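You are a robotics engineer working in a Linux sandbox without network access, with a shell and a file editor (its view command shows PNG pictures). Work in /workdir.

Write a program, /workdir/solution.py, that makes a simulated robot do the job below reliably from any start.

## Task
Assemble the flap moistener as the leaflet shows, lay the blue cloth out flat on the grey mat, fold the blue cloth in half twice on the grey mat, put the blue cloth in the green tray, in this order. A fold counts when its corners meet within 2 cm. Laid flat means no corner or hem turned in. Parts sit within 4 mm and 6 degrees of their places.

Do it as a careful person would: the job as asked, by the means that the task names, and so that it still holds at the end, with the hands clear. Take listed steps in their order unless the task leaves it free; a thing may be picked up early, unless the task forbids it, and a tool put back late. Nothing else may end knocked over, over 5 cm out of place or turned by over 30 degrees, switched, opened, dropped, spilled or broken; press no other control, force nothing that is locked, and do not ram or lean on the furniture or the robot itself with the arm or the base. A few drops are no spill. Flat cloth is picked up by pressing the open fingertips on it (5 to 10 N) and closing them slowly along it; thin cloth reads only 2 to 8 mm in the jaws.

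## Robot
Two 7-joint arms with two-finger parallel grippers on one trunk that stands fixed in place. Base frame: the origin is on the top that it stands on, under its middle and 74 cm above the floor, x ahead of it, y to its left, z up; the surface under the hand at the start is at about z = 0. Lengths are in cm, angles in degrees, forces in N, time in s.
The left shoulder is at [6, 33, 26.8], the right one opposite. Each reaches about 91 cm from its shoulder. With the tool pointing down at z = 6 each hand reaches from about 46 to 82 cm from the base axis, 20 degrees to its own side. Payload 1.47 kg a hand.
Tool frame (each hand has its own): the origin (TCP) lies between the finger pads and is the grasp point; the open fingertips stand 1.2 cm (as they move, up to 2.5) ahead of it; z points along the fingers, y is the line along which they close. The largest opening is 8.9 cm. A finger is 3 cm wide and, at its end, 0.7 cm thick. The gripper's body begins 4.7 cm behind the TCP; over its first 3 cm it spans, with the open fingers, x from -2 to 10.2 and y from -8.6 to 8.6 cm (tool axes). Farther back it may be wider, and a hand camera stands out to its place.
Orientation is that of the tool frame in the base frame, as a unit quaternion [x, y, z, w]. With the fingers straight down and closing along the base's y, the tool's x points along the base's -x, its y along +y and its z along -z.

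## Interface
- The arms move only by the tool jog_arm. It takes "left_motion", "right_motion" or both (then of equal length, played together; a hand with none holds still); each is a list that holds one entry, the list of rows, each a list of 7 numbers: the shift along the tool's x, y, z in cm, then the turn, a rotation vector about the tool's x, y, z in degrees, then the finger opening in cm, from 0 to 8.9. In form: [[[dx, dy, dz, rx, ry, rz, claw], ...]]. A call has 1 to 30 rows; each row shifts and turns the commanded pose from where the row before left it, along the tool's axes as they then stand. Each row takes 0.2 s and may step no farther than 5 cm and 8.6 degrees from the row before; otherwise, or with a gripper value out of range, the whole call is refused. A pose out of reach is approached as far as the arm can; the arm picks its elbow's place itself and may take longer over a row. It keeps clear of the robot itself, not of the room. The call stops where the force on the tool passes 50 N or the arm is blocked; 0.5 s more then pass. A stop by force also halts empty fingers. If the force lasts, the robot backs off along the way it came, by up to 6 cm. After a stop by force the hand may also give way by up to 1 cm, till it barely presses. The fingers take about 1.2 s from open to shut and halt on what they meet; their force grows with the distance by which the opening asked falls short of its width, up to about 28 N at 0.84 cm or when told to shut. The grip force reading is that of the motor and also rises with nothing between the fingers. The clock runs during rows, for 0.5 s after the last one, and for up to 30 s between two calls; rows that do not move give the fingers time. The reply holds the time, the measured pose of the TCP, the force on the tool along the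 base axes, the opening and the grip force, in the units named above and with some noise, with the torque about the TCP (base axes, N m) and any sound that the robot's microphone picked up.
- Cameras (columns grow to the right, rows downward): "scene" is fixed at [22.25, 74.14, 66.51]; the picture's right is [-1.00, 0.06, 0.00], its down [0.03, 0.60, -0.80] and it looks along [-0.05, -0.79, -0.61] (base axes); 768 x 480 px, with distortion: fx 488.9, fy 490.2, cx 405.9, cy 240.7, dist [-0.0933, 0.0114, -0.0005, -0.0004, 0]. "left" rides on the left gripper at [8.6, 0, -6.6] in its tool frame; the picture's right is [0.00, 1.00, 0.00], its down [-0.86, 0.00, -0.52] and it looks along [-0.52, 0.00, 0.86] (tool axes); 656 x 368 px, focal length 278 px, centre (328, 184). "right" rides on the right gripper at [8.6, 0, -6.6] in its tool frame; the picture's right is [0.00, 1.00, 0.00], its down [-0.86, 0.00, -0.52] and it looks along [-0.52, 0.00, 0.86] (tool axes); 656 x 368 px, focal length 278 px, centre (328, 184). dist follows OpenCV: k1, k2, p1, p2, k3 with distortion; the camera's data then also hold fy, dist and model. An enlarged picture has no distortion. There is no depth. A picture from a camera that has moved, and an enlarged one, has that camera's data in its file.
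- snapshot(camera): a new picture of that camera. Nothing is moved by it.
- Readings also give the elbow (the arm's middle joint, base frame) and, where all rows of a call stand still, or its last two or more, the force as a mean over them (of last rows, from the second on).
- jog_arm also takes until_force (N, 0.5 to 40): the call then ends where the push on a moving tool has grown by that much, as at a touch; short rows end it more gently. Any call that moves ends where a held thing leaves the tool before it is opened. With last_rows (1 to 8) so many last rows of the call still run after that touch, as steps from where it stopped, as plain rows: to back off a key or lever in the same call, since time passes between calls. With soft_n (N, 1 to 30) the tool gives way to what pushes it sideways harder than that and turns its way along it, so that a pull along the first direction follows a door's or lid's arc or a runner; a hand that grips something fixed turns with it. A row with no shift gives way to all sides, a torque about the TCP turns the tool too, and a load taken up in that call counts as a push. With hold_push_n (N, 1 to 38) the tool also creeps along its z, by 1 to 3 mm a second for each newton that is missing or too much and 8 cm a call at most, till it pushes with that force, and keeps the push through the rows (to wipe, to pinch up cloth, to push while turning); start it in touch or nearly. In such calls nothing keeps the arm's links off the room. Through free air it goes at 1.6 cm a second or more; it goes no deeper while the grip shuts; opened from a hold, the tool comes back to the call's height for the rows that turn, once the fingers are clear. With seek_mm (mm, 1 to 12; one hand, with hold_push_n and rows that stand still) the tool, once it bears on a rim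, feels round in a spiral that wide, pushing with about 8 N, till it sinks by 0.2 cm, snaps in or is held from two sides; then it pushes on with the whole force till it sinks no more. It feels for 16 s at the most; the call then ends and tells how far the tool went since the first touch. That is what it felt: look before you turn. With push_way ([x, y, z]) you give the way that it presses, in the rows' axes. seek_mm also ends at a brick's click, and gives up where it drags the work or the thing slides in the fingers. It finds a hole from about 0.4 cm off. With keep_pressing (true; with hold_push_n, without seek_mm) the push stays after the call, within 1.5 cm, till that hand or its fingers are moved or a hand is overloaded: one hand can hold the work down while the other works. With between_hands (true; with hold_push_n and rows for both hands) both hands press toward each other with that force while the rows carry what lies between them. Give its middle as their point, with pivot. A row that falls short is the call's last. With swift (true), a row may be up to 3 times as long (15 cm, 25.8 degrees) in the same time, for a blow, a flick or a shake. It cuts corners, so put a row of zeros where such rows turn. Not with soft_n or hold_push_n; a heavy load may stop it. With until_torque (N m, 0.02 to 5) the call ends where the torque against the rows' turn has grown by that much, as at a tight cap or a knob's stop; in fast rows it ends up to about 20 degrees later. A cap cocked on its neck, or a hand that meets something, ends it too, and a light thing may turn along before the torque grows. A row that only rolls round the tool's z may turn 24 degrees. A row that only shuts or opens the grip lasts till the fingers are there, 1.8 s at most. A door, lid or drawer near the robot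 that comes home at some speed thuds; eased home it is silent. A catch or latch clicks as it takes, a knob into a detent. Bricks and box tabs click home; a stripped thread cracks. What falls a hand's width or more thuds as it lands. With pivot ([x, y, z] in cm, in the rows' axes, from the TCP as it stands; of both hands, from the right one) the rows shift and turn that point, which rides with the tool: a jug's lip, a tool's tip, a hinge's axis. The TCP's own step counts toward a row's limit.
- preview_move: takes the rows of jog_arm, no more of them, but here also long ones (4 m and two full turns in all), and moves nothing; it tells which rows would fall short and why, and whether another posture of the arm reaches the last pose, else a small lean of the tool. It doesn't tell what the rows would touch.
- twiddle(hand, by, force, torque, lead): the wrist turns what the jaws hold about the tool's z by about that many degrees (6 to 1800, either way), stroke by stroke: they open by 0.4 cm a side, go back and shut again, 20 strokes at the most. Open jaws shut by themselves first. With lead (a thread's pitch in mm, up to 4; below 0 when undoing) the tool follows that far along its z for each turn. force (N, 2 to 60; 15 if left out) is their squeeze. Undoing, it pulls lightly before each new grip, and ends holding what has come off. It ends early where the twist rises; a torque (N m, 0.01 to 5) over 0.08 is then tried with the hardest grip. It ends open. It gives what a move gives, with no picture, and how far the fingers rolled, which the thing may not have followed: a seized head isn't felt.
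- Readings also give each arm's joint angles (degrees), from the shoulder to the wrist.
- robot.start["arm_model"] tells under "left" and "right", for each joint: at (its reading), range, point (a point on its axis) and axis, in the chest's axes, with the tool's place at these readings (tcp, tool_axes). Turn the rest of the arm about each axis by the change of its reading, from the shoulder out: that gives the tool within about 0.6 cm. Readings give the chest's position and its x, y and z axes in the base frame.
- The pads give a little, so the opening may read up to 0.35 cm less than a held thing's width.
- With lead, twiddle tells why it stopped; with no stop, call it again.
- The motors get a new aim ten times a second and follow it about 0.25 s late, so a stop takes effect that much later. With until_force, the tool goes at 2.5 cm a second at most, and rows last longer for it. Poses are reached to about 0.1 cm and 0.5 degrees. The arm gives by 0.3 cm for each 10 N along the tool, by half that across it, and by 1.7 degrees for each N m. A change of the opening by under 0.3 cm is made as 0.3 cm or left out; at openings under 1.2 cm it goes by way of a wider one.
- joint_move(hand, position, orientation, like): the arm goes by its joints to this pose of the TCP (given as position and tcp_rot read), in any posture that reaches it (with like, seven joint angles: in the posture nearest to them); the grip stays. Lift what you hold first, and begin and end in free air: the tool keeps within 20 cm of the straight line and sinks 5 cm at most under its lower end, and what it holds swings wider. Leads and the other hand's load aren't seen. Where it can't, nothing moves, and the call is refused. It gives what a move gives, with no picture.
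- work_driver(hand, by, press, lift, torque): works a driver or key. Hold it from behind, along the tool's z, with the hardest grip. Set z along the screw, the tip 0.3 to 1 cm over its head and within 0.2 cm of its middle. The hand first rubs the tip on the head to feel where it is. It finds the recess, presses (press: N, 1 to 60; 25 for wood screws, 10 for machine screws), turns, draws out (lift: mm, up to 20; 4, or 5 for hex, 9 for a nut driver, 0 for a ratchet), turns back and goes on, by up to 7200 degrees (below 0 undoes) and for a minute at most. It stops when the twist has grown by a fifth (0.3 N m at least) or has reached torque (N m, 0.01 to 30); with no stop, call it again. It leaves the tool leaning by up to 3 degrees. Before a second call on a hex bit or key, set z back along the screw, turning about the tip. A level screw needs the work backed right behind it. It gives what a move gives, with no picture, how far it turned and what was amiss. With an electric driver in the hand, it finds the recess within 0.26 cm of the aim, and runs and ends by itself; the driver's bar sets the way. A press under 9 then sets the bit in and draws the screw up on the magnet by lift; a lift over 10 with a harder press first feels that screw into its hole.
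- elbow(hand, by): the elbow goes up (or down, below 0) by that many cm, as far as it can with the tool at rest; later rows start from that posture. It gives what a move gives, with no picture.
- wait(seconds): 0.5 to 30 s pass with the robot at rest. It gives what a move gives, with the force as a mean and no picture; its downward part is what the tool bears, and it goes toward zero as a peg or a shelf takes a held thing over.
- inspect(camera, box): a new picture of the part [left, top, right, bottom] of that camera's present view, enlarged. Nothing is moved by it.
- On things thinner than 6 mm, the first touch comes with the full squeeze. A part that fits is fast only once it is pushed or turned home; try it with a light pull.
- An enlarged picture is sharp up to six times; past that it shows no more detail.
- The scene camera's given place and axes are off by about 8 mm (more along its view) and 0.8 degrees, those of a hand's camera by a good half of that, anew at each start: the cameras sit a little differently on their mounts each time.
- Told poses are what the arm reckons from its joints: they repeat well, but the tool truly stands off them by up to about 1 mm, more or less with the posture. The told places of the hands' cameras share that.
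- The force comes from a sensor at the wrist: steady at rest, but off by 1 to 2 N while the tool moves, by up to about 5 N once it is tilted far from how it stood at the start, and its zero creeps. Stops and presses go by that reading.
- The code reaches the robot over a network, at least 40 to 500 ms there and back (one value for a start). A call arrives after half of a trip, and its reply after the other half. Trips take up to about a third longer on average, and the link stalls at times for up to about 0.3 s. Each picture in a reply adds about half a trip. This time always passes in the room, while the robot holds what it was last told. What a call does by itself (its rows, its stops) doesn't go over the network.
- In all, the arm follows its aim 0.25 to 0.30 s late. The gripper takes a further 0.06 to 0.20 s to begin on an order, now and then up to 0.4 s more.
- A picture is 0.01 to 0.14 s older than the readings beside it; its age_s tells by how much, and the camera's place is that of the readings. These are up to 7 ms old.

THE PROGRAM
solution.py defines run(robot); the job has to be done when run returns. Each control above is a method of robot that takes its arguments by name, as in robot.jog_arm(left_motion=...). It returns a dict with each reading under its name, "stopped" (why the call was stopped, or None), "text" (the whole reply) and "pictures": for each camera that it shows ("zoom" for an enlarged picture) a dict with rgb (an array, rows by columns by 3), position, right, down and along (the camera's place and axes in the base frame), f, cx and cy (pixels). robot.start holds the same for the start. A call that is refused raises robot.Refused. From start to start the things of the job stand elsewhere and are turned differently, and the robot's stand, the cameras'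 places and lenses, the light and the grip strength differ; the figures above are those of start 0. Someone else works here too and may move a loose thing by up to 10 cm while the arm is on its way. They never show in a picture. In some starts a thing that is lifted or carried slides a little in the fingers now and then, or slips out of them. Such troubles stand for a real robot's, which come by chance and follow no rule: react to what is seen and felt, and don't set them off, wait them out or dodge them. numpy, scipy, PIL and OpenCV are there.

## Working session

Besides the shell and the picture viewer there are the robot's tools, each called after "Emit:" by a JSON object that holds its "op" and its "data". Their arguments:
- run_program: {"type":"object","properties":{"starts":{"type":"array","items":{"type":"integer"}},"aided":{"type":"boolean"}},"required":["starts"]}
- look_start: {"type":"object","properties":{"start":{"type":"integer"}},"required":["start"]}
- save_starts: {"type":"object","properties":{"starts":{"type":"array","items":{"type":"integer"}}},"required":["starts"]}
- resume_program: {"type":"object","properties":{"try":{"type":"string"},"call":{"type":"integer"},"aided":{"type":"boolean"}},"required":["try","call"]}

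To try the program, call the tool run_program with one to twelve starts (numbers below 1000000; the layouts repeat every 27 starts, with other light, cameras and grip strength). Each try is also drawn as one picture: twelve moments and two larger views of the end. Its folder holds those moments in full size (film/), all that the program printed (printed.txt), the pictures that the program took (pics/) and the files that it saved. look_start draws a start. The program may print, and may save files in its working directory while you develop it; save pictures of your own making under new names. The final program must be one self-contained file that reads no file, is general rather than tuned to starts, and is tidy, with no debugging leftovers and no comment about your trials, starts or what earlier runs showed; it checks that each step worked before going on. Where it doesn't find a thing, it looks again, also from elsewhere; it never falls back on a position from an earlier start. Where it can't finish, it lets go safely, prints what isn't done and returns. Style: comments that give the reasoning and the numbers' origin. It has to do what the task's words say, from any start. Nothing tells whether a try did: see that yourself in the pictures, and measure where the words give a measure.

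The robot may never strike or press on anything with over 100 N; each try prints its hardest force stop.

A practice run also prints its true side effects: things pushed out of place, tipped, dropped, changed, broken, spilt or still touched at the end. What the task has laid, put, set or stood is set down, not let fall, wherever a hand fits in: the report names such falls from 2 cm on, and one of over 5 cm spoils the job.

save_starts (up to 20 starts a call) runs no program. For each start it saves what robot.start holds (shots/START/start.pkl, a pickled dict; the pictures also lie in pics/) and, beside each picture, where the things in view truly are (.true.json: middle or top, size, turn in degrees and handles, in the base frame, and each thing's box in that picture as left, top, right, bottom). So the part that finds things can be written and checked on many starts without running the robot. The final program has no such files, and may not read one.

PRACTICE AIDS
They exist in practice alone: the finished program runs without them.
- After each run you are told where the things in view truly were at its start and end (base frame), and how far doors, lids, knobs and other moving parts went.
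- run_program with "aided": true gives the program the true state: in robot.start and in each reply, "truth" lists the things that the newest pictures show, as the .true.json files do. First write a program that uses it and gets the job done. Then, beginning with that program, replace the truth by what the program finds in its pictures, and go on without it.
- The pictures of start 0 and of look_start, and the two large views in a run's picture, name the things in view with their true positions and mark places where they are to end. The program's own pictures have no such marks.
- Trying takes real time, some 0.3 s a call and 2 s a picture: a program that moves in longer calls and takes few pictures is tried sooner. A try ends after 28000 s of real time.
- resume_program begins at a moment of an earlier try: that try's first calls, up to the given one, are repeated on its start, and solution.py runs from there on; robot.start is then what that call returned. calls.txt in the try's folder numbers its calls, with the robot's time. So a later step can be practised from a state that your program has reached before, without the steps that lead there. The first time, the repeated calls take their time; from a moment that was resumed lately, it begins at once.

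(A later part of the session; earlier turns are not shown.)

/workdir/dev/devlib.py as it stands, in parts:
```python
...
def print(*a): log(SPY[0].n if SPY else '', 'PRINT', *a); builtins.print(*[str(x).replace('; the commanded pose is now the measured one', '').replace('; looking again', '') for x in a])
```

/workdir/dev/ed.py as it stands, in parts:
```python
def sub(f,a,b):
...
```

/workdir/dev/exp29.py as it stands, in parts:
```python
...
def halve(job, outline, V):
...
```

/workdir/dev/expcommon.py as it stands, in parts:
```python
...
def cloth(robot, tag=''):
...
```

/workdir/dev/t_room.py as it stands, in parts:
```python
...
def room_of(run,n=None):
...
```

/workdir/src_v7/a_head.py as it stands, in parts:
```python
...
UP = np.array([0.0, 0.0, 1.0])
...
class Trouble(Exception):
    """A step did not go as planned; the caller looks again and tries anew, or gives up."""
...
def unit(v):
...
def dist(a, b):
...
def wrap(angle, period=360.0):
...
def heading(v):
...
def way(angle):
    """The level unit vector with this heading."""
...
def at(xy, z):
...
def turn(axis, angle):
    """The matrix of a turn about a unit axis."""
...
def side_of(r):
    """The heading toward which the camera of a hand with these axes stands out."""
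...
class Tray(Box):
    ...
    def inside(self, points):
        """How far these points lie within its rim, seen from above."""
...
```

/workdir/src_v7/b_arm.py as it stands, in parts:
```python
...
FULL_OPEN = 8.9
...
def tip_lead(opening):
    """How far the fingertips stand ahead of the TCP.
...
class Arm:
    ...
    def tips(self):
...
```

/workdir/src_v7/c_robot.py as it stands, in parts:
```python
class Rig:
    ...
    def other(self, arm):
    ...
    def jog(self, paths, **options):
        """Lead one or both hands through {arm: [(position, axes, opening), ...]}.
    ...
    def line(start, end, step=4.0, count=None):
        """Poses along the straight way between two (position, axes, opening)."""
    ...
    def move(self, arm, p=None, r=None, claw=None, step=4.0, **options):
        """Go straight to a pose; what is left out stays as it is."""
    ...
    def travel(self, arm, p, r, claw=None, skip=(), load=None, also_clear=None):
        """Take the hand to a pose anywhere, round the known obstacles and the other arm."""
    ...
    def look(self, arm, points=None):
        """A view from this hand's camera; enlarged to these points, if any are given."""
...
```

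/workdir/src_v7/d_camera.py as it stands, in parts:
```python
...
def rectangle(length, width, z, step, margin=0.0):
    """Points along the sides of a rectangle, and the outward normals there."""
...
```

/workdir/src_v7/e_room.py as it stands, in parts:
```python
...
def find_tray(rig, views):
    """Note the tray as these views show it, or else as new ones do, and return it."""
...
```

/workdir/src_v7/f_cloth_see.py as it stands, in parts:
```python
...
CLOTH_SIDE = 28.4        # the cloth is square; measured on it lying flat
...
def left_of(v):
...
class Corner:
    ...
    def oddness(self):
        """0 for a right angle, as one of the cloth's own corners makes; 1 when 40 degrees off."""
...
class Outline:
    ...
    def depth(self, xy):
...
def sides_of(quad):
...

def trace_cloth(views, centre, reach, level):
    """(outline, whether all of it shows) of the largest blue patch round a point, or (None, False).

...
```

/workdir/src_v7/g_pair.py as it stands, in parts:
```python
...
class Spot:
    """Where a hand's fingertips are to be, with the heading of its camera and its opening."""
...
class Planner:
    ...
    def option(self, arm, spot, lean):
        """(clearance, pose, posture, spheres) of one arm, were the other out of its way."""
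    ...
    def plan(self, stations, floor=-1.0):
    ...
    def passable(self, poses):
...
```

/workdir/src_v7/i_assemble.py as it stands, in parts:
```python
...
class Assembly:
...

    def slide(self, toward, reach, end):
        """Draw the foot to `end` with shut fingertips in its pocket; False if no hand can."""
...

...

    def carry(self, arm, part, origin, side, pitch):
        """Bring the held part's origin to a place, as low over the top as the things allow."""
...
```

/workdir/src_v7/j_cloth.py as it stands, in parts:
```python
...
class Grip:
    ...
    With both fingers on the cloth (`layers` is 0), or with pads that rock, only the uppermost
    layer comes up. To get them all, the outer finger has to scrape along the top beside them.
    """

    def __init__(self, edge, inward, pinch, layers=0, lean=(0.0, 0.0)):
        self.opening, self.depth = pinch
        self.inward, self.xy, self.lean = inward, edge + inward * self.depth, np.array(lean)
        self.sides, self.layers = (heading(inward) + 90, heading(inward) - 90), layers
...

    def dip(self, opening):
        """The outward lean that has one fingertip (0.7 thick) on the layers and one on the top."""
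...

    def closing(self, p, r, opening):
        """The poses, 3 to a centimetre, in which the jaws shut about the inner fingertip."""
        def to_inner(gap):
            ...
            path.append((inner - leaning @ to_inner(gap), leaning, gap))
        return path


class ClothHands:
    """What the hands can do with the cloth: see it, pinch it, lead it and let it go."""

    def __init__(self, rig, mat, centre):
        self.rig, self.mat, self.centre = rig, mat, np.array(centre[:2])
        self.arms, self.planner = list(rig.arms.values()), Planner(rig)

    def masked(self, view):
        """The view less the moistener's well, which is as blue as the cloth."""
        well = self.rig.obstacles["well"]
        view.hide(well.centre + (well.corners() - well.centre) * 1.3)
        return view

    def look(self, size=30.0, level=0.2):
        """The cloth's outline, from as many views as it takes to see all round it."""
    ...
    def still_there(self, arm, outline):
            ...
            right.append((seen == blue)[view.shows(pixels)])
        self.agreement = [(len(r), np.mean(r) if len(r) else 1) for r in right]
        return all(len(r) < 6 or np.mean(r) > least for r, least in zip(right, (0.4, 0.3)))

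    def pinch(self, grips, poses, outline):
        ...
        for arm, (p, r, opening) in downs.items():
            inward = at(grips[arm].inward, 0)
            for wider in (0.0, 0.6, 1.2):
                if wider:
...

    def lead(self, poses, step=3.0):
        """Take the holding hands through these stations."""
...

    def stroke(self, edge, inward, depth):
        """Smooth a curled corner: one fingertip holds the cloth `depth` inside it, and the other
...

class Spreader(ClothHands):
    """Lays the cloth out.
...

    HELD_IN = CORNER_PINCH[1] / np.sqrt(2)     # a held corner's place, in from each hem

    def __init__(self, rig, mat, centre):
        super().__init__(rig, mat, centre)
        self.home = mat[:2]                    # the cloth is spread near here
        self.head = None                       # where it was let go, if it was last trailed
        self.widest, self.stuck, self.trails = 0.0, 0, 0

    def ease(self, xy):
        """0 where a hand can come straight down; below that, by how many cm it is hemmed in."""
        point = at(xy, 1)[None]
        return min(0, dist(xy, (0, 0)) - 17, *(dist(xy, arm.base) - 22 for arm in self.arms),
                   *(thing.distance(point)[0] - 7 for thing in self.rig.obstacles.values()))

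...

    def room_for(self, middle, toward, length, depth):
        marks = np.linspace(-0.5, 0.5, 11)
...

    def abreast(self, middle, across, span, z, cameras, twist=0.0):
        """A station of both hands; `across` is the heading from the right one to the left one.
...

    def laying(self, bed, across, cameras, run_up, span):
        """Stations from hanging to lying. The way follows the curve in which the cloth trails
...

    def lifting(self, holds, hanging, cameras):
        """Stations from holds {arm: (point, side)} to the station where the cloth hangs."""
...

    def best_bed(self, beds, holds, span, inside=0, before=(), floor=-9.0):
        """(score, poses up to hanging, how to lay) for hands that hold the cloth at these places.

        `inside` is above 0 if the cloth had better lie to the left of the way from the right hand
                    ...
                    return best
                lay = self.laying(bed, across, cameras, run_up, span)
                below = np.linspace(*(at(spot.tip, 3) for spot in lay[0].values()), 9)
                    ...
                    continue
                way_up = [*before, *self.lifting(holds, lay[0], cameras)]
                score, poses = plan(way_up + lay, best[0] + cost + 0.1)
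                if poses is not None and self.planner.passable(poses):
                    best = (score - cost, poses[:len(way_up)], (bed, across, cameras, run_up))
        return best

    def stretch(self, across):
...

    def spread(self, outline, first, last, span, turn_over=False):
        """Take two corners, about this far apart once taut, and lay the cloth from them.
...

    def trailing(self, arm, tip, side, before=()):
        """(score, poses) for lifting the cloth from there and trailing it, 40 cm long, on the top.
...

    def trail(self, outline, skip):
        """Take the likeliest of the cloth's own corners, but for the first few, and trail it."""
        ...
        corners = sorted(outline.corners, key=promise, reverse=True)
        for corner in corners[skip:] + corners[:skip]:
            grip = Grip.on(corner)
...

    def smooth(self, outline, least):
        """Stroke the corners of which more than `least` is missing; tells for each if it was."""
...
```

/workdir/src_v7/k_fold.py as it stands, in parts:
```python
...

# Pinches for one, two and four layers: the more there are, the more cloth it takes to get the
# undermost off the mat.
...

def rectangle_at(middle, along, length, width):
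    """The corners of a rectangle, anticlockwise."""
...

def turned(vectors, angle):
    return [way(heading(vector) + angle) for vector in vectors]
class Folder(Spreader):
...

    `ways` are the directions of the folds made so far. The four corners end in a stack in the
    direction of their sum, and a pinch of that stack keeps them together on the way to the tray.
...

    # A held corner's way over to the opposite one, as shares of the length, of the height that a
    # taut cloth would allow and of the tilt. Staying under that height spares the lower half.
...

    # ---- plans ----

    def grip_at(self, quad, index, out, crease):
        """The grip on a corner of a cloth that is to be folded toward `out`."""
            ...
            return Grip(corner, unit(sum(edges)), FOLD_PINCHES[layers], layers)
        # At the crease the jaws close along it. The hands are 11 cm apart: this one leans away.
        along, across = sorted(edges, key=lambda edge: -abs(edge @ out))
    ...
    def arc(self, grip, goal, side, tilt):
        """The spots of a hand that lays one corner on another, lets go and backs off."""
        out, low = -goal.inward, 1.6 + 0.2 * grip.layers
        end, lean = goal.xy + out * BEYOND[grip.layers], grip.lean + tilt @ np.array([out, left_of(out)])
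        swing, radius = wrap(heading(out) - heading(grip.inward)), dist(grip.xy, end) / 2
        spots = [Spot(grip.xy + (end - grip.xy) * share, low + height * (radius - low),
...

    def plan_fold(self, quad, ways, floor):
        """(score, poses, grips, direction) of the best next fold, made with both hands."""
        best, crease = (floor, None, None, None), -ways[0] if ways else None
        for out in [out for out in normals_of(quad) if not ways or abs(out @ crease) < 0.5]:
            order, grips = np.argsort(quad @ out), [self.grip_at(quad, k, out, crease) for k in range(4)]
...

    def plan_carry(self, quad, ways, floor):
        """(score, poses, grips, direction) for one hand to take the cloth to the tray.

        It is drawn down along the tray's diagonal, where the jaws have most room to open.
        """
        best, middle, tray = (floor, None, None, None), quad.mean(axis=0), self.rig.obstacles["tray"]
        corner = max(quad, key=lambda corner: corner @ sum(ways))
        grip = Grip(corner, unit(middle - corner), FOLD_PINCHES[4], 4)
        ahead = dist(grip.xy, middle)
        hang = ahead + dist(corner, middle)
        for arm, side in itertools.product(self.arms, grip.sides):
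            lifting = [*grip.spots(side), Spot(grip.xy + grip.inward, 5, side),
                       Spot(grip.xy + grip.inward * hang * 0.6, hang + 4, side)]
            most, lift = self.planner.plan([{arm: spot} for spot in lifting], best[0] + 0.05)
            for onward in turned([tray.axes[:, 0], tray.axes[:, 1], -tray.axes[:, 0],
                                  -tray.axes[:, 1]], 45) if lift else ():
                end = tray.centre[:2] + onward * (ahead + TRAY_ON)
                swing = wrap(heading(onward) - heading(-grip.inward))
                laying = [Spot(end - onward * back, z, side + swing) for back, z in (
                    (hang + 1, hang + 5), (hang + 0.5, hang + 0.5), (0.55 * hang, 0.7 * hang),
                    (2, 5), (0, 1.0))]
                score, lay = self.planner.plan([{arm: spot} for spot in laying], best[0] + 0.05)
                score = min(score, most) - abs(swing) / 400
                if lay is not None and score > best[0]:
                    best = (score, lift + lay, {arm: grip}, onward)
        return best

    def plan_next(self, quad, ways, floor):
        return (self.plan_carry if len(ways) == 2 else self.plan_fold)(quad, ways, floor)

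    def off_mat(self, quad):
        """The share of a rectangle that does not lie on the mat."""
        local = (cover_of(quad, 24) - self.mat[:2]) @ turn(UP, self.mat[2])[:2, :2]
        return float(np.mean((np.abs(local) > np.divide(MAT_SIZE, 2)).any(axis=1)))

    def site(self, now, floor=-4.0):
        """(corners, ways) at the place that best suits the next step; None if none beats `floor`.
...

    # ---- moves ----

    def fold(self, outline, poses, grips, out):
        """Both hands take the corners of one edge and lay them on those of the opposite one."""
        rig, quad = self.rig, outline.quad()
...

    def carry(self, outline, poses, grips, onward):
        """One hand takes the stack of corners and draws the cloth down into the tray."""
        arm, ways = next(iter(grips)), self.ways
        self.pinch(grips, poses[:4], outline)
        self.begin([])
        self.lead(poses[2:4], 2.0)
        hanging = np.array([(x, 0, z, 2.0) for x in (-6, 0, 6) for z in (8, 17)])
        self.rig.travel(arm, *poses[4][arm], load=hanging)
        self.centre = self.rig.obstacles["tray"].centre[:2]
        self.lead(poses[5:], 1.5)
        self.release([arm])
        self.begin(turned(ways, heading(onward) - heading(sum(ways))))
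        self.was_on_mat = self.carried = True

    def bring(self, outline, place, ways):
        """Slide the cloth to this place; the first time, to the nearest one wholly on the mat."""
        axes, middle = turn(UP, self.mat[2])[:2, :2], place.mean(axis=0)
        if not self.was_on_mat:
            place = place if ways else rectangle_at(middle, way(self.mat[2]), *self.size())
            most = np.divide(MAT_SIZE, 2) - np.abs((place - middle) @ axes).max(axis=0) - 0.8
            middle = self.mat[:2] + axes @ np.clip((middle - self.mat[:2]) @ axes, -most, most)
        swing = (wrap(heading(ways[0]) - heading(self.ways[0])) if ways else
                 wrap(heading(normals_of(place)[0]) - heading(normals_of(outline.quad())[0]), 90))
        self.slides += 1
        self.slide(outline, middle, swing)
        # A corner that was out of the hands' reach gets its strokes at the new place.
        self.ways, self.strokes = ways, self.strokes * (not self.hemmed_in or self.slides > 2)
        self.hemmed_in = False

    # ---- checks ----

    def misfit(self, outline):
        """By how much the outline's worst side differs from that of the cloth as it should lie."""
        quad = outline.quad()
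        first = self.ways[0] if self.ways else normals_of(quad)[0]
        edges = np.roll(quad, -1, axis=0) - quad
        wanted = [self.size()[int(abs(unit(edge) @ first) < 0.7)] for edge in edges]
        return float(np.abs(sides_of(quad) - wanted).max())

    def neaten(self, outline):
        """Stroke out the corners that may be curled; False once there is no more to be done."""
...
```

```bash
cd /workdir/dev; cat ed.py; cat t_room.py; cat t_plan.py; cat t_x.py; cat build.sh; cat cl.py
```

```text
def sub(f,a,b):
    f='/workdir/'+f; s=open(f).read(); assert s.count(a)==1,(f,a,s.count(a)); open(f,'w').write(s.replace(a,b))
def cut(f,a,b,new=''):
    f='/workdir/'+f; s=open(f).read(); assert s.count(a)==1,(f,a,s.count(a)); i=s.index(a); j=s.index(b,i) if b else len(s); open(f,'w').write(s[:i]+new+s[j:]); return s[i:j]
A,B,C,D,E,F,G,H,I,J,K,M=['src/'+x+'.py' for x in 'a_head b_arm c_robot d_camera e_room f_cloth_see g_pair h_parts i_assemble j_cloth k_fold m_run'.split()]
# offline: a run's room, and the outline at one of its looks
from draw import *
from tops import pics
def room_of(run,n=None):
    run='/workdir/runs/'+run; rb=type('R',(),{})(); rb.start=pickle.load(open('/workdir/shots/1/start.pkl','rb')); rig=Rig(rb)
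    for k,(c,d) in pickle.load(open(run+'/room.pkl','rb')).items(): o=object.__new__(globals()[c]); o.__dict__=d; rig.obstacles[k]=o
    mat=pickle.load(open(run+'/mat.pkl','rb'))[0]; M=pickle.load(open(run+'/mounts.pkl','rb')); job=Folder(rig,mat,mat); out=None
    for d in pics(run) if n else ():
        if d['n']==n:
            rig.take(d['read']); h=d['tag']; rig.arms[h].mount[:]=M[h]; job.views=[job.masked(View(d['pic'],rig.arms[h],[]))]; out=trace_cloth(job.views,(28,0),72,0.2)[0]; out=trace_cloth(job.views,out.centre,36,0.2)[0]
    return rig,mat,job,out
def survey_views(run):
    run='/workdir/runs/'+run; rb=type('R',(),{})(); rb.start=pickle.load(open('/workdir/shots/1/start.pkl','rb')); rig=Rig(rb); M=pickle.load(open(run+'/mounts.pkl','rb')); vs=[]; T={}
    for d in pics(run):
        for t in d['truth'] or []: T.setdefault(t['name'],t)
        h=d['tag']
        if h in HANDS and d['pic']['position'][2]>44 and d['n']<42 and len(vs)==(d['n']-4)//3*2+(d['n']-4)%3-1:
            rig.take(d['read']); arm=rig.arms[h]; arm.mount[:]=M[h]; o=rig.other(arm)
            vs.append(View(d['pic'],arm,np.vstack([MAST,arm.spheres(arm.q,arm.opening)[0][arm.link_of<=4],*o.spheres(o.q,o.opening)])))
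    return vs,T
# offline: can the cloth steps be planned in every layout?
from t_feas import *
import time
np.set_printoptions(precision=1,suppress=True)
MATS={3:8,12:8,18:8}
def mat_of(s,T):
    if 'grey mat' in T: m=T['grey mat']; return np.array([*m['top'][:2],m['yaw']])
    if s in MATS: return np.array([13.6,-9,-45])
    return np.array([28.3,{0:9,4:24,7:19,16:19,17:14,19:19,21:19}[s],-90])
def square(c,yaw,a=CLOTH_SIDE,b=CLOTH_SIDE): return Outline(placed(np.array([[-a,-b,0],[a,-b,0],[a,b,0],[-a,b,0]])/2,(*c,yaw))[:,:2])
class Stop(Exception): pass
def setup(s):
    rig,T=start_rig(s); mat=mat_of(s,T); n=way(mat[2]+90); n=n*np.sign(n@(np.array(T['moistener leaflet']['centre'][:2])-mat[:2])); rig.obstacles['wall']=Wall(mat[:2]+48.5*n,n)
    for k in ('blue well','felt wick','white roller','steel collar','grey mat'): rig.obstacles.pop(k,None)
    f=T['moistener foot']; rig.obstacles['moistener foot']=Box(f['centre'],f['yaw'],11.2,8,7.2)
    if s%27!=6: rig.obstacles['shirts']=Box(mat[:2]+35*left_of(n),mat[2],20,24,7)
    t=rig.obstacles.pop('green tray',None); g=T.get('green tray')
    rig.obstacles['tray']=Tray(g.get('top',g.get('centre')),g['yaw'],22.4,22.4,2.2) if g else Tray((58,-52) if abs(mat[2]+45)<5 else (30,-45),mat[2],22.4,22.4,2.2)
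    return rig,T,mat,Folder(rig,mat,mat)
from t_room import *
import time
ims=[]
for n in (216,249,318,394,521,548,588,616):
    rig,mat,job,o=room_of('058_start8',n); job.home=np.array([22,-12.])
    beds=job.beds(True); hs=[h for h in o.hems()[:4] if h[0]<1+o.area/28.4**2]
    msg=[]
    for d,first,last in hs:
        ok=0
        for corners in ((last,first),(first,last)):
            grips=dict(zip(job.arms,map(Grip.on,corners)))
            for sides in itertools.product(*(g.sides for g in grips.values())):
                down=[dict(zip(job.arms,s)) for s in zip(*(g.spots(x) for g,x in zip(grips.values(),sides)))]
                ok+=job.planner.plan(down)[1] is not None
        msg.append('%.1f %s %s downs %d'%(d,first.xy.round(0),last.xy.round(0),ok))
    print(n,len(beds),*msg,sep=' | ')
print([(round(b[0],1),b[1].round(0).tolist(),round(b[2])) for b in beds[:12]])
#!/bin/bash
cd /workdir; cat src/[a-y]_*.py dev/devlib.py "$@" > solution.py; python3 -m py_compile solution.py; date
import sys,re
for r in sys.argv[1:]:
    print('\n==',r); on=False
    for l in open(f'/workdir/runs/{r}/log.txt'):
        on|='CLOTH BEGINS' in l
        if not on or ' release ' in l: continue
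        l=re.sub(r' +',' ',l.rstrip())
        if 'look truth' in l: tr=l.split(']] ')[1].split()[0]; continue
        if 'still_there True' in l or 'left_behind' in l and ' 0.00' in l or ' stretch ' in l and 0: continue
        l=re.sub(r'(stretch \S+) .*',r'\1',l); l=re.sub(r'stroke \[.*\] \S+ (\w)\w+',r's\1',l); l=re.sub(r'spread (\d+).0 (\w)\w+ (\w)\w+.*',r'spread\1\2\3',l); l=l.replace('; looking again','').replace('PRINT cloth: ','!').replace('array','')
        m=re.search(r' pinched (\w)\w+ \+(\S+) .* o (\S+) f',l)
        if m:
            if float(m[3])<0.15 or m[2]!='0.0': print(' | p',m[1],m[2],m[3],end='')
            continue
        l=re.sub(r' hems \[.*','',l); l=re.sub(r'(\.\d)\d+',r'\1',l) if 'look area' not in l else l[:l.index(' long')]+re.sub(r'(\.\d)\d+',r'\1',l[l.index(' long'):])+' T'+tr
        if 'look area' in l and float(l.split()[3])<0.85 and abs(float(l.split()[3])-0.5)>0.04 and abs(float(l.split()[3])-0.26)>0.025: l=l[:l.index(' sides')]
        l=l.replace('look area ','A').replace('[ ','[').replace(' ]',']')[:130]; print(('\n'+l) if ' A' in l[:6] and l[0].isdigit() else ' | '+re.sub(r'^\d+ ','',l).strip(),end='')
```

```bash
cd /workdir/dev; python3 - <<'EOF'
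from ed import *
# ---- grips ----
sub(J,'''    layer comes up. To get them all, the outer finger has to scrape along the top beside them.
    """

    def __init__''','''    layer comes up. To get them all, the outer finger has to scrape along the top beside them.
    """

    CREEP = 1.0      # a second try opens wider, and goes this much farther in for each cm of that

    def __init__''')
sub(J,'''        return path


class ClothHands:''','''        return path


class Ridge(Grip):
    """A pinch astride a line: both fingers move in, so that the line comes up as its crest."""

    CREEP = 0.0

    def __init__(self, xy, across):
        super().__init__(xy, across, (4.0, 2.0))

    def closing(self, p, r, opening):
        return [(p + r[:, 2] * (tip_lead(opening) - tip_lead(gap)), r, gap)
                for gap in (opening, *np.linspace(opening, 0, int(3 * opening)), 0)]


class ClothHands:''')
sub(J,'''        self.agreement = [(len(r), np.mean(r) if len(r) else 1) for r in right]
''','')
cut(J,'''            inward = at(grips[arm].inward, 0)
''','''    def lead(''','''            inward = at(grips[arm].inward, 0) * grips[arm].CREEP
            for wider in (0.0, 0.6, 1.2):
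                if wider:
                    rig.move(arm, at(p, p[2] + 1.2), r, opening + wider)
                    rig.move(arm, arm.aim_p + inward * wider)
                    self.touch(arm, p + inward * wider)
                rig.jog({arm: grips[arm].closing(arm.aim_p, arm.aim_r, arm.claw)}, hold_push_n=8)
                if arm.opening > FIRM:
                    break
            if arm.opening < HOLDING:
                raise Trouble(f"the {arm.name} hand does not catch the cloth")

''')
cut(J,'''    def stroke(self''','''    def slide(self''','''    def rub(self, place, inward, narrow, wide, draw=0.0, level=False):
        """Press the fingertips on the cloth, the inner one at `place`; then draw that one inward
        while the jaws open from `narrow` to `wide`. False if no hand gets there."""
        first, last = place - inward * narrow / 2, place + inward * (draw - wide / 2)
        found = self.planner.one_hand([
            (0, [Spot(first, 7, side, narrow), Spot(first, 0, side, narrow),
                 Spot(last, 0, side, wide), Spot(last, 7, side, wide)])
            for side in (heading(inward) + 90, heading(inward) - 90)])
        if found is None:
            return False
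        arm, poses, _ = found
        self.planner.approach(poses)
        # Leaning by 3 degrees puts the push on the inner finger alone.
        p, r = poses[1][arm][0], turn(at(left_of(inward), 0), 0 if level else 3) @ poses[1][arm][1]
        self.rig.move(arm, p + 2.5 * UP, r)
        self.touch(arm, p)
        outward, path = r[:, 1] * -np.sign(r[:2, 1] @ inward), []
        for share in (0, 0, *np.linspace(0, 1, int(1.5 * (wide - narrow + draw)) + 3), 1, 1):
            opening = narrow + (wide - narrow) * share
            path.append((arm.aim_p + outward * (opening - narrow) / 2 + at(inward, 0) * draw * share
                         + r[:, 2] * (tip_lead(narrow) - tip_lead(opening)), r, opening))
        self.rig.jog({arm: path}, hold_push_n=5 if level else 4)
        self.release([arm], poses[-1])
        return True

    def stroke(self, corner, inward, depth):
        """One fingertip holds the cloth `depth` inside a corner; the other brushes out over it."""
        return self.rub(corner + inward * depth, inward, 1.2, FULL_OPEN)

    def cure(self, outline, corner, attempt):
        """Work at a corner of the flat cloth whose tip is missing; False if no hand gets there.

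        The outline does not tell what ails it, so three remedies take turns. A stroke lays out a
        tip that is turned up. A tug, with the outer fingertip pressed on the very edge, draws out
        a pleat. A tip that is turned under rolls out if the cloth over it is first drawn inward.
        """
        cut = -outline.depth(corner)
        edge = outline.loop[np.linalg.norm(outline.loop - corner, axis=1).argmin()]
        # A flap's tip lies mirrored in its crease, and the stroke has to begin beyond it.
        inward = unit(unit(outline.centre - corner) + unit(edge - corner) * np.clip(cut - 1.5, 0, 2))
        if attempt % 3 == 0 or (attempt % 3 == 1 and cut > 2.5):
            return self.stroke(corner, inward, max(2 * cut + 3.2, 6.5))
        if attempt % 3 == 2:
            self.rub(edge + inward * 1.55, inward, 5.5, 5.5, max(2 * cut - 0.9, 2.5))
        return self.rub(edge + inward * 4.05, inward, 3.5, min(4 + cut, FULL_OPEN), level=True)

''')
# ---- spreader ----
sub(J,'''class Spreader(ClothHands):''','''class Drape:
    """A shape in which two hands lay the cloth down, drawing it after them.

    They hold it `held_in` behind its leading edge, and end `low` over the top with the jaws
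    turned by `twist`.
    """

    def __init__(self, width, depth, held_in, twist=0.0, low=0.6):
        self.width, self.depth, self.held_in, self.twist, self.low = width, depth, held_in, twist, low
        self.hang = depth - held_in


SQUARE = Drape(CLOTH_SIDE, CLOTH_SIDE, CORNER_PINCH[1] / np.sqrt(2), twist=45.0)
TRIANGLE = Drape(38.0, 23.0, 1.0)
HALF = Drape(CLOTH_SIDE, CLOTH_SIDE / 2, 1.0, low=1.0)


class Spreader(ClothHands):''')
sub(J,'''    HELD_IN = CORNER_PINCH[1] / np.sqrt(2)     # a held corner's place, in from each hem

''','')
cut(J,'''    def room_for(self''','''    def abreast(''','''    def room_for(self, quad):
        """free() for a cloth that covers this rectangle."""
        cover = cover_of(quad, 11)
        return self.free(np.c_[cover, np.full(len(cover), 0.5)])

    def beds(self, drape):
        """Places to lay the square or the triangle, best first: (cost, middle, travel heading).

        The hands' next work will be at its corners, so those have to be easy to get at.
        """
        beds = []
        for u, v, toward in itertools.product(range(-18, 19, 3), range(-9, 28, 3),
                                              range(0, 360, 90 if drape is SQUARE else 45)):
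            middle, toward = self.on_mat(u, v), self.mat[2] + toward
            room = self.room_for(rectangle_at(middle, way(toward), drape.depth, drape.width))
            if room > 0.5:
                corners = rectangle_at(middle, way(toward), drape.depth - 4, drape.width - 4)
                if drape is TRIANGLE:
                    corners[[0, 3]] = corners[[0, 3]].mean(axis=0)
                beds.append((dist(middle, self.home) / 20 + max(2.5 - room, 0) / 2
                             - sum(map(self.ease, corners)) / 3, middle, toward))
        return sorted(beds, key=lambda bed: bed[0])[:80]

''')
cut(J,'''    def laying(self''','''    def lifting(''','''    def laying(self, drape, bed, across, cameras, run_up, span):
        """Stations from hanging to lying. The way follows the curve in which the cloth trails
        over the mat, so that it is drawn a little all the while and its corners straighten.
        They touch down at a shallow angle: a steep one turns them under."""
        hang, toward = drape.hang, way(bed[2])
        end = bed[1] + toward * (drape.depth / 2 - drape.held_in)
        twist = drape.twist * np.sign(way(across + 90) @ -toward)
        return [self.abreast(end - toward * back, across, span - 0.4 * share, z, cameras, twist * share)
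                for back, z, share in (
                    (hang + run_up, hang + 4, 0), (hang + run_up - 1, hang + 0.5, 0),
                    (hang - 3, hang - 4, 0), (0.45 * hang, 0.55 * hang, 0.2), (3, 4.5, 0.8),
                    (0, drape.low, 1))]

''')
sub(J,'''    def best_bed(self, beds, holds, span, inside=0, before=(), floor=-9.0):
        """(score, poses up to hanging, how to lay) for hands that hold the cloth at these places.
''','''    def best_bed(self, drape, beds, holds, span, inside=0, before=(), floor=-9.0):
        """(score, poses, how to lay) for hands that hold the cloth at these places.
''')
sub(J,"lay = self.laying(bed, across, cameras, run_up, span)","lay = self.laying(drape, bed, across, cameras, run_up, span)")
sub(J,'''                way_up = [*before, *self.lifting(holds, lay[0], cameras)]
                score, poses = plan(way_up + lay, best[0] + cost + 0.1)
                if poses is not None and self.planner.passable(poses):
                    best = (score - cost, poses[:len(way_up)], (bed, across, cameras, run_up))
        return best
''','''                score, poses = plan([*before, *self.lifting(holds, lay[0], cameras), *lay],
                                    best[0] + cost + 0.1)
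                if poses is not None and self.planner.passable(poses):
                    best = (score - cost, poses, (drape, bed, across, cameras, run_up))
        return best

    def best_lift(self, drape, beds, options, span, floor):
        """(score, poses, grips, how to lay) for the best of these (inside, left grip, right grip)."""
        best = (floor, None, None, None)
        for inside, *both in options:
            grips = dict(zip(self.arms, both))
            for sides in itertools.product(*(grip.sides for grip in both)):
                down = [dict(zip(self.arms, spots)) for spots in zip(*map(Grip.spots, both, sides))]
                if self.planner.plan(down, max(best[0], -1.0))[1] is not None:
                    holds = {arm: (at(grips[arm].hold(), 0), side) for arm, side in zip(self.arms, sides)}
                    score, poses, how = self.best_bed(drape, beds, holds, span, inside, down, best[0])
                    if poses is not None:
                        best = (score, poses, grips, how)
        return best
''')
cut(J,'''    def spread(self''','''    def trailing(''','''    def spread(self, outline, first, last, drape, turn_over=False):
        """Take two corners, draw them taut and lay the cloth from them; False if the hands cannot."""
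        keep, ends = -3.0 if turn_over else 0.5 * (drape is SQUARE), (Grip.on(first), Grip.on(last))
        _, poses, grips, how = self.best_lift(
            drape, self.beds(drape), [(keep, *ends[::-1]), (-keep, *ends)], drape.width - 4.2, -9.0)
        if poses is None:
            return False
        self.pinch(grips, poses, outline)
        self.lead(poses[2:5], 4.0)
        span = self.stretch(how[2])
        poses = self.planner.plan(self.laying(*how, span), -3.0)[1]
        # The span tells whether the two corners are neighbours or opposite ones.
        held = SQUARE if span < CLOTH_SIDE else TRIANGLE
        if poses is None or held is not drape or not self.planner.passable(poses):
            holds = {arm: (arm.tips(), side_of(arm.r)) for arm in self.arms}
            _, poses, how = self.best_bed(held, self.beds(held), holds, span)
            if poses is None:
                raise Trouble("the hands have no room to lay the cloth")
        self.lay(poses, how[1])
        return True

    def lay(self, poses, bed):
        self.lead(poses, 2.0)
        self.centre = bed[1]
        self.release(self.arms, poses[-3])

''')
cut(J,'''    def trail(self''','''        for corner in corners[skip:]''','''    def trail(self, outline, skip, loose):
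        """Take the likeliest of the cloth's own corners, but for the first few, and trail it."""
        def promise(corner):
            if self.head is not None:
                return dist(corner.xy, self.head)
            return (min(*corner.legs, 7) / 7 - corner.oddness()
                    + dist(corner.xy, outline.centre) / 8 + corner.xy @ loose)

        corners = sorted(outline.corners, key=promise, reverse=True)
''')
cut(J,'''    def smooth(self''',None,'''    def smooth(self, outline, least, attempt):
        """Work at the corners of which more than `least` is missing; False if nothing was done.

        Where the hands cannot get at one, the cloth is slid to a place where they can.
        """
        flawed = [corner for corner in outline.quad() if -outline.depth(corner) > least]
        missed = [corner for corner in flawed if not self.cure(outline, corner, attempt)]
        if not flawed or len(missed) < len(flawed):
            return bool(flawed)
        shifts = [bed[1] - outline.centre for bed in self.beds(SQUARE) if dist(bed[1], outline.centre) > 4]
        if shifts:
            self.slide(outline, outline.centre + min(shifts, key=lambda shift: np.hypot(*shift) / 8 - sum(
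                self.ease(corner + shift) for corner in missed)), 0)
        return bool(shifts)

    def open_out(self, outline, loose):
        """One step toward lying flat: spread the cloth by two corners, or else trail it by one.

        If it is known to be folded, `loose` points to where its own corners lie.
        """
        share, ends = outline.area / CLOTH_SIDE ** 2, outline.ends()
        length, self.stuck = dist(ends[0].xy, ends[1].xy), self.stuck + 1
        if share > min(self.widest + 0.05, 0.8):
            self.widest, self.stuck = share, 0
        if self.head is not None and length > 31:
            pairs = [(*ends, TRIANGLE)]
        elif self.head is None and share > 0.33 and self.stuck < 3:
            pairs = [(a, b, SQUARE) for doubt, a, b in outline.hems()[:4]
                     if doubt < 1 + share and (a.xy + b.xy - 2 * outline.centre) @ loose >= 0]
        else:
            pairs = []
        # What cannot be smoothed out is tucked under, and will lie on top once it is turned over.
        if any(self.spread(outline, *pair, share > 0.9) for pair in pairs):
            self.head, self.trails = None, 0
        else:
            # A folded cloth can be trailed to and fro by its creases for ever: break that round.
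            self.widest, self.stuck, self.trails = 0.0, 0, self.trails + 1
            self.trail(outline, int(self.trails % 3 == 0 and length < 31), loose)

''')
sub(J,'''    def dip(self, opening):''','''    def hold(self):
        """Where the fingertips are once they have shut."""
        return self.xy

    def dip(self, opening):''')
sub(J,'''    def closing(self, p, r, opening):
        return [(p + r''','''    def hold(self):
        return self.xy - self.inward * self.depth

    def closing(self, p, r, opening):
        return [(p + r''')
# rectangle helpers move to the seeing part
t=cut(K,'def rectangle_at(','def turned(')
sub(F,'def trace_cloth(',t+'def trace_cloth(')

# ---- folder ----
cut(K,'# Pinches for one, two','def turned(','''# The more layers a pinch is to take, the more cloth it needs to get the undermost off the mat.
PAIR_PINCH = (5.8, 3.9)          # two corners that lie on each other
CREASE_PINCH = (4.2, 2.8)        # along a crease
CARRY_PINCH = (3.5, 2.5)         # across a crease
AMPLE = 1.3                      # a plan with this score needs no bettering


''')
cut(K,'''    `ways` are the directions''','''    # A held corner's way''','''    For the first fold both hands lift it by its middle line and lay it down again, so that
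    the halves hang level by themselves. For the second they take one end over to the other.
    `ways` are the directions of the folds made so far; the four corners end in the direction of
    their sum.
    """

''')
cut(K,'''        super().__init__(rig, mat, centre)
''','''    # ---- plans ----''','''        super().__init__(rig, mat, centre)
        self.half_beds = []
        self.begin([])

    def begin(self, ways):
        """Note that the cloth has these folds now, and that nothing has been done to it since."""
        self.ways, self.strokes, self.slides = ways, 0, 0
        self.was_on_mat = self.carried = False

''')
sub(K,'''def turned(vectors''','''def size_after(ways):
    """The cloth's extent after these folds: along the first one's direction, and across it."""
    return CLOTH_SIDE / np.array([1 + (len(ways) > 0), 1 + (len(ways) > 1)])


def turned(vectors''')
cut(K,'''    def grip_at(self''','''        # At the crease the jaws''','''    def plan_halving(self, quad, floor):
        """(score, poses, grips, how to lay) for lifting the flat cloth by a middle line.

        If it lies a little askew, the lines that halve the angles of its diagonals serve best.
        """
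        middle, options = quad.mean(axis=0), []
        for k in range(4):
            along = unit(unit(quad[k] - middle) + unit(quad[k - 1] - middle))
            hems = [((a + b) / 2 - middle) @ along for a, b in (quad[[k, k - 1]], quad[[k - 2, k - 3]])]
            options.append((0, Ridge(middle + along * (hems[0] - 2), left_of(along)),
                            Ridge(middle + along * (hems[1] + 2), left_of(along))))
        span = min(dist(left.xy, right.xy) for _, left, right in options)
        return self.best_lift(HALF, self.half_beds, options, round(span, 1), floor)

    def grip_at(self, quad, index, out, crease):
        """The grip on a corner of the halved cloth, which is to be folded toward `out`."""
        corner, middle = quad[index], quad.mean(axis=0)
        edges = [unit(quad[k % 4] - corner) for k in (index + 1, index - 1)]
        if (corner - middle) @ crease < 0:
            return Grip(corner, unit(sum(edges)), PAIR_PINCH, 2)
''')
sub(K,'''        out, low = -goal.inward, 1.6 + 0.2 * grip.layers
        end, lean = goal.xy + out * BEYOND[grip.layers], grip.lean + tilt @ np.array([out, left_of(out)])
''','''        # As the pinch relaxes, the corner creeps on by some 0.3 cm.
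        out, low = -goal.inward, 2.0
        end, lean = goal.xy - out * 0.3, grip.lean + tilt @ np.array([out, left_of(out)])
''')
sub(K,'''    def plan_fold(self, quad, ways, floor):
        """(score, poses, grips, direction) of the best next fold, made with both hands."""
        best, crease = (floor, None, None, None), -ways[0] if ways else None
        for out in [out for out in normals_of(quad) if not ways or abs(out @ crease) < 0.5]:''','''    def plan_fold(self, quad, crease, floor):
        """(score, poses, grips, direction) of the best second fold."""
        best = (floor, None, None, None)
        for out in [out for out in normals_of(quad) if abs(out @ crease) < 0.5]:''')
cut(K,'''    def plan_carry(''','''    def off_mat(''','''    def plan_carry(self, quad, ways, floor):
        """(score, poses, grips, direction) for one hand to take the cloth to the tray.

        Held by the middle of the second crease, all four layers hang alike and cannot shift. They
        are drawn in over the tray's rim, so that the corners trail and do not stub on its floor.
        """
        best, tray = (floor, None, None, None), self.rig.obstacles["tray"]
        crease = quad[np.argsort(quad @ ways[1])[:2]].mean(axis=0)
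        grip = Grip(crease - 0.3 * ways[0], ways[1], CARRY_PINCH, 1)
        hang, ahead = CLOTH_SIDE / 2 - grip.depth, CLOTH_SIDE / 4 - grip.depth
        rim = ahead + tray.half[0]
        for arm, side in itertools.product(self.arms, grip.sides):
            lifting = [*grip.spots(side), Spot(grip.xy + grip.inward, 5, side),
                       Spot(grip.xy + grip.inward * hang * 0.6, hang + 4, side)]
            most, lift = self.planner.plan([{arm: spot} for spot in lifting], best[0] + 0.05)
            for onward in map(way, heading(tray.axes[:, 0]) + np.arange(0, 360, 90)) if lift else ():
                end = tray.centre[:2] + onward * ahead
                swing = wrap(heading(onward) - heading(-grip.inward))
                laying = [Spot(end - onward * back, z, side + swing) for back, z in (
                    (rim + 5, hang + 7), (rim + 4, hang + 1), (rim - 2, hang - 1), (hang - 2.4, 7),
                    (5.3, 4.5), (2.3, 3.5), (0, 1.0))]
                edge = np.array([at(end - onward * (rim + 4) + left_of(onward) * s, 2) for s in (-7, 0, 7)])
                score, lay = self.planner.plan([{arm: spot} for spot in laying], best[0] + 0.05)
                score = min(score, most) - abs(swing) / 400 + min(self.free(edge), 0) / 2
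                if lay is not None and score > best[0]:
                    best = (score, lift + lay, {arm: grip}, onward)
        return best

    def plan_next(self, quad, ways, floor):
        if len(ways) == 2:
            return self.plan_carry(quad, ways, floor)
        return self.plan_fold(quad, -ways[0], floor) if ways else self.plan_halving(quad, floor)

''')
cut(K,'''    def site(self''','''    # ---- moves ----''','''    def places(self, ways, now):
        """(cost, corners, ways) of the places on and round the mat that have room for the cloth.

        The flat cloth cannot be turned by much, so it has to keep in line with the mat.
        """
        options = []
        for u, v, angle in itertools.product(range(-20, 21, 2), range(-12, 21, 2),
                                             range(0, 360, 45) if ways else (-15, 0, 15)):
            middle, toward = self.on_mat(u, v), self.mat[2] + angle
            place = rectangle_at(middle, way(toward), *size_after(ways))
            swing = wrap(toward - heading(ways[0])) if ways else 0
            cost = (3 * self.off_mat(place) + dist(middle, now) / 100
                    + (abs(swing) / 300 if ways else abs(angle) / 50))
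            options.append((cost, place, turned(ways, swing)))
        return (option for option in sorted(options, key=lambda option: option[0])
                if self.room_for(option[1]) > 0)

    def site(self, ways, now, floor=-6.0):
        """(corners, ways) at the place that best suits the next step; None if none beats `floor`.

        Where the robot stands close to the mat, the part that is to be lifted may have to
        overhang it.
        """
        best = (floor, None)
        for cost, place, new_ways in self.places(ways, now):
            least = max(best[0] + cost + 0.15, -2.5)
            if least > AMPLE or cost > 2.2:
                break
            score, poses = self.plan_next(place, new_ways, least)[:2]
            if poses is not None:
                best = (score - cost, (place, new_ways))
        return best[1]

    def lay_out_plans(self):
        """Choose where the halved cloth is to be laid, and from that where the flat one is."""
        site = self.site([way(0)], self.mat[:2])
        goal, ways = (site[0].mean(axis=0), site[1]) if site else (self.mat[:2], [way(self.mat[2])])
        self.half_beds = sorted((
            (4 * self.off_mat(place) + 0.3 * (self.overhang(place) > -1) + dist(place.mean(axis=0), goal) / 40
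             + abs(wrap(heading(new[0]) - heading(ways[0]), 180)) / 300, place.mean(axis=0), heading(-new[0]))
            for _, place, new in self.places(ways, goal)), key=lambda bed: bed[0])[:150]
        site = self.site([], self.mat[:2])
        self.home = site[0].mean(axis=0) if site else self.mat[:2]

''')
sub(K,'''    def fold(self, outline''','''    def halve(self, outline, poses, grips, how):
        """Both hands lift the flat cloth by its middle line and lay it down with that ahead."""
        self.pinch(grips, poses, outline)
        self.begin([])
        self.lead(poses[2:4], 2.0)
        self.lay(poses[4:], how[1])
        self.begin([-way(how[1][2])])

    def fold(self, outline''')
sub(K,'"""Both hands take the corners of one edge and lay them on those of the opposite one."""','"""Both hands take one end of the halved cloth and lay it on the other."""')
cut(K,'''    def carry(self''',None,'''    def carry(self, outline, poses, grips, onward):
        """One hand takes the folded cloth and draws it down into the tray."""
        arm, ways = next(iter(grips)), self.ways
        self.pinch(grips, poses[:4], outline)
        self.begin([])
        self.lead(poses[2:4], 2.0)
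        hanging = np.array([(x, 0, z, 2.0) for x in (-6, 0, 6) for z in (6, 13)])
        self.rig.travel(arm, *poses[4][arm], load=hanging)
        self.centre = self.rig.obstacles["tray"].centre[:2]
        self.lead(poses[5:], 1.5)
        self.release([arm])
        self.begin(turned(ways, heading(onward) - heading(-ways[1])))
        self.was_on_mat = self.carried = True

    def bring(self, outline, place, ways):
        """Slide the cloth to this place; the first time, to the nearest one wholly on the mat."""
        if not self.was_on_mat:
            place, ways = next((option[1:] for option in self.places(ways, place.mean(axis=0))
                                if self.overhang(option[1]) < -0.7), (place, ways))
        swing = (wrap(heading(ways[0]) - heading(self.ways[0])) if ways else
                 wrap(heading(normals_of(place)[0]) - heading(normals_of(outline.quad())[0]), 90))
        self.slides += 1
        self.slide(outline, place.mean(axis=0), swing)
        self.ways = ways

    # ---- checks ----

    def misfit(self, outline):
        """By how much the outline's worst side differs from that of the cloth as it should lie."""
        quad = outline.quad()
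        first = self.ways[0] if self.ways else normals_of(quad)[0]
        edges = np.roll(quad, -1, axis=0) - quad
        wanted = [size_after(self.ways)[int(abs(unit(edge) @ first) < 0.7)] for edge in edges]
        return float(np.abs(sides_of(quad) - wanted).max())

    def neaten(self, outline):
        """Smooth the corners that may be curled; False once there is no more to be done."""
        if not self.ways:
            # A flat corner shows up to 0.6 short, and one with an old crease in it a little more.
            worked = self.strokes < 8 and self.smooth(outline, 0.8 + 0.05 * self.strokes, self.strokes)
        else:
            # A curl in an upper layer does not show in the outline, so the pinched pair is stroked.
            corner = max(outline.quad(), key=lambda corner: corner @ sum(self.ways))
            worked = (len(self.ways) == 2 and not self.strokes
                      and self.stroke(corner, unit(outline.centre - corner), 6.5 + self.carried))
        self.strokes += worked
        return worked

    def step(self):
        """Look at the cloth and do the one thing that it needs next; True once it is in the tray."""
        folds = len(self.ways)
        outline = self.look((34, 29.9, 22)[folds], (0.2, 0.4, 0.7)[folds] + 0.4 * self.carried)
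        quad, share = outline.quad(), outline.area / size_after(self.ways).prod()
        self.ways = [max(normals_of(quad), key=lambda normal: normal @ old) for old in self.ways]
        misfit, cut = self.misfit(outline), -min(map(outline.depth, quad))
        if share > 0.88 and misfit < 1.8 and self.neaten(outline):
            return False
        if share < 0.93 or misfit > (1.5, LIMIT, LIMIT)[folds] or cut > (1.2, 2.5, 2.5)[folds]:
            loose = sum(self.ways, np.zeros(2))
            self.begin([])
            self.open_out(outline, loose)
            return False
        if folds == 2:
            tray = find_tray(self.rig, [])
            self.planner.known.clear()
            if self.carried and tray.inside(quad).min() > 1.0:
                return True
        self.was_on_mat |= self.overhang(quad) < (0.3 if self.slides < 2 else 1.5)
        score, *plan = self.plan_next(quad, self.ways, -2.5)
        # A slide has to be worth its while, and more so each time.
        enough = score - 3 * self.off_mat(quad) + 0.4 * (1 + self.slides) ** 2
        better = None if self.carried else self.site(
            self.ways, outline.centre, enough if self.was_on_mat and plan[0] else -6.0)
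        if better is not None:
            self.bring(outline, *better)
        elif plan[0] is None:
            raise Trouble("the hands have no room for the cloth's next step")
        else:
            (self.halve, self.fold, self.carry)[folds](outline, *plan)
        return False

    def put_away(self):
        self.lay_out_plans()
        for _ in range(ROUNDS):
            try:
                if self.step():
                    return
            except Trouble as trouble:
                print(f"cloth: {trouble}; looking again")
                self.put_down()
        raise Trouble("the cloth is not folded in the tray")


ROUNDS = 45
LIMIT = 1.1

''')
EOF
cat draw.py | head -30; head -20 t_feas.py
cat > t_x.py <<'EOF'
from t_room import *
import time,sys
np.set_printoptions(precision=1,suppress=True)
for s in sys.argv[1:]:
    rig,mat,job,o=room_of('058_start'+s); t=time.time()
    hs=job.site([way(0)],mat[:2]); t1=time.time()
    job.lay_out_plans(); t2=time.time()
    uv=lambda p:np.array([(p-mat[:2])@left_of(rig.obstacles['wall'].normal),(p-mat[:2])@rig.obstacles['wall'].normal])
    fs=job.site([],mat[:2]); t3=time.time()
    print(s,'mat',mat,'half site',uv(hs[0].mean(0)),round(heading(hs[1][0])),'over %.1f'%job.overhang(hs[0]),'t %.0f %.0f %.0f'%(t1-t,t2-t1,t3-t2),'beds',len(job.beds(SQUARE)),[(round(b[0],1),uv(b[1]),round(b[2])) for b in job.beds(SQUARE)[:1]],len(job.beds(TRIANGLE)))
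    if fs is None: print('   NO FLAT SITE'); continue
    sc,poses,grips,how=job.plan_halving(fs[0],-3)
    on=next((o for o in job.places([],fs[0].mean(0)) if job.overhang(o[1])<-0.7),None)
    print('   flat site',uv(fs[0].mean(0)),'over %.1f score %.1f'%(job.overhang(fs[0]),sc),'bed',uv(how[1][1]),round(how[1][2]),'cost %.1f'%how[1][0],'on mat',None if on is None else uv(on[1].mean(0)))
EOF
(OMP_NUM_THREADS=1 python3 t_x.py 1 3 8 13 > /tmp/a.txt 2>&1 &  OMP_NUM_THREADS=1 python3 t_x.py 15 17 19 21 > /tmp/b.txt 2>&1; wait); cat /tmp/a.txt /tmp/b.txt
```

```text
from t_plan import *
def draw(rig,mat,quads=(),marks=(),S=4,title=''):
    im=np.full((130*S,110*S,3),255,np.uint8); P=lambda p:np.int32((np.array(p)[...,1::-1]*(-1,-1)+(50,85))*S) if 0 else np.int32(np.stack([(np.array(p)[...,0]+25)*S,(60-np.array(p)[...,1])*S],-1))
    cv2.fillPoly(im,[P(rectangle_at(mat[:2],way(mat[2]),46,34))],(215,215,215)); n=rig.obstacles['wall'].normal
    for d in (-30,48.5): cv2.line(im,*[tuple(P(mat[:2]+n*d+left_of(n)*s).tolist()) for s in (-150,150)],(0,0,0),1)
    for k,t in rig.obstacles.items():
        if k!='wall': cv2.polylines(im,[P(rectangle_at(t.centre[:2],t.axes[:2,0],*2*t.half[:2]))],1,(0,0,200),1)
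    for c,r in (((0,0),6),((6,33),5.4),((6,-33),5.4)): cv2.circle(im,P(c).tolist(),int(r*S),(0,0,0),-1)
    for c in ((6,33),(6,-33)): cv2.circle(im,P(c).tolist(),int(22*S),(150,150,150),1)
    for q,col in zip(quads,((255,0,0),(0,160,0),(200,0,200),(0,150,200))*3): cv2.polylines(im,[P(q)],1,col,2)
    for m in marks: cv2.circle(im,P(m).tolist(),2,(0,140,255),-1)
    cv2.putText(im,title,(5,20),0,.6,(0,0,0),1); return im
def chock(rig,T):
    t=T.get('roller chock') or T['white roller']; rig.obstacles['chock']=Box(t['centre'],t['yaw'],5.5,5.5,1.2)
if __name__=='__main__':
    ims=[]
    for s in map(int,sys.argv[1:]):
        rig,T,mat,job=setup(s); chock(rig,T); ims.append(draw(rig,mat,[rectangle_at(job.on_mat(-18,2),way(mat[2]),28.4,28.4)],title=str(s)))
    cv2.imwrite('../view/a.png',np.hstack(ims))
from t_parts import *
import json,glob
exec(open('devlib.py').read().split('def truth_obstacles')[1].join(['def truth_obstacles','']).split('def cam_pose')[0])
def start_rig(s):
    rb=type('R',(),{})(); rb.start=pickle.load(open(f'../shots/{s}/start.pkl','rb')); rig=Rig(rb); T={}
    for f in glob.glob(f'../shots/{s}/pics/*.true.json'):
        for t in json.load(open(f))['things']: T.setdefault(t['name'],{}).update(t)
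    truth_obstacles(rig,T); rig.obstacles.pop('roller chock',None)
    if 'moistener leaflet' in T:
        t=T['moistener leaflet']; rig.obstacles['moistener leaflet']=Board(t['centre'],t['yaw'],42,19.3,26.5)
    return rig,T
if __name__=='__main__':
  for s in range(27):
    rig,T=start_rig(s); out=[]
    if 'moistener foot' not in T: print(s,'no foot'); continue
    fxy,fyaw=true_pose(Foot(),T)
    for P,w,tz,seat in ((Well,5.6,2,1),(Wick,4,.85,1.45),(Roller,3.8,2.0,4.3),(Collar,5.7,.45,5.4)):
        part=P()
        if NAMES[part.name] not in T: out.append(part.name+' ?'); continue
        xy,yaw=true_pose(part,T); res=[]
1 mat [28.3 19.  90. ] half site [2. 8.] 0 over -1.9 t 17 22 2 beds 80 [(0.6, array([ 3., 12.]), 90)] 80
   flat site [0. 0.] over -2.8 score 2.0 bed [2. 8.] 0 cost 0.0 on mat [0. 0.]
3 mat [ 13.6  -8.9 135. ] half site [-10.  -0.] -45 over -2.8 t 70 48 10 beds 64 [(np.float64(2.5), array([-9.,  6.]), 135)] 68
   flat site [-10.   6.] over 3.2 score 1.3 bed [-6.  8.] 45 cost 0.5 on mat [-8.  2.]
8 mat [ 13.5  -9.  135. ] half site [-8. 14.] 0 over 12.1 t 69 33 5 beds 64 [(1.3, array([ 3., 27.]), 135)] 80
   flat site [-8.  4.] over 4.4 score 1.5 bed [-6.  8.] 45 cost 0.3 on mat None
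13 mat [28.3 19.  90. ] half site [2. 8.] 0 over -1.9 t 21 24 2 beds 80 [(np.float64(0.8), array([-15.,   6.]), 90)] 80
   flat site [-0. -0.] over -2.8 score 2.0 bed [2. 8.] 0 cost 0.0 on mat [-0. -0.]
15 mat [28.1 19.1 90. ] half site [2. 8.] 0 over -1.9 t 18 23 2 beds 72 [(np.float64(1.7), array([ 6., 12.]), 90)] 80
   flat site [0. 0.] over -2.8 score 2.0 bed [2. 8.] 0 cost 0.0 on mat [0. 0.]
17 mat [28.1 14.  90. ] half site [-8.  4.] 0 over -0.8 t 14 11 1 beds 80 [(np.float64(0.6), array([-9.,  6.]), 270)] 80
   flat site [0. 0.] over -2.8 score 1.9 bed [-6.  4.] -180 cost 0.1 on mat [0. 0.]
19 mat [28.3 19.1 90. ] half site [2. 8.] 0 over -1.9 t 19 19 2 beds 80 [(0.6, array([ 3., 12.]), 90)] 80
   flat site [0. 0.] over -2.8 score 2.0 bed [2. 8.] 0 cost 0.0 on mat [0. 0.]
21 mat [28.2 19.1 89.9] half site [2. 8.] 0 over -1.9 t 21 25 2 beds 80 [(0.6, array([ 3., 12.]), 90)] 80
   flat site [-0. -0.] over -2.8 score 2.0 bed [2. 8.] 0 cost 0.0 on mat [-0. -0.]
```

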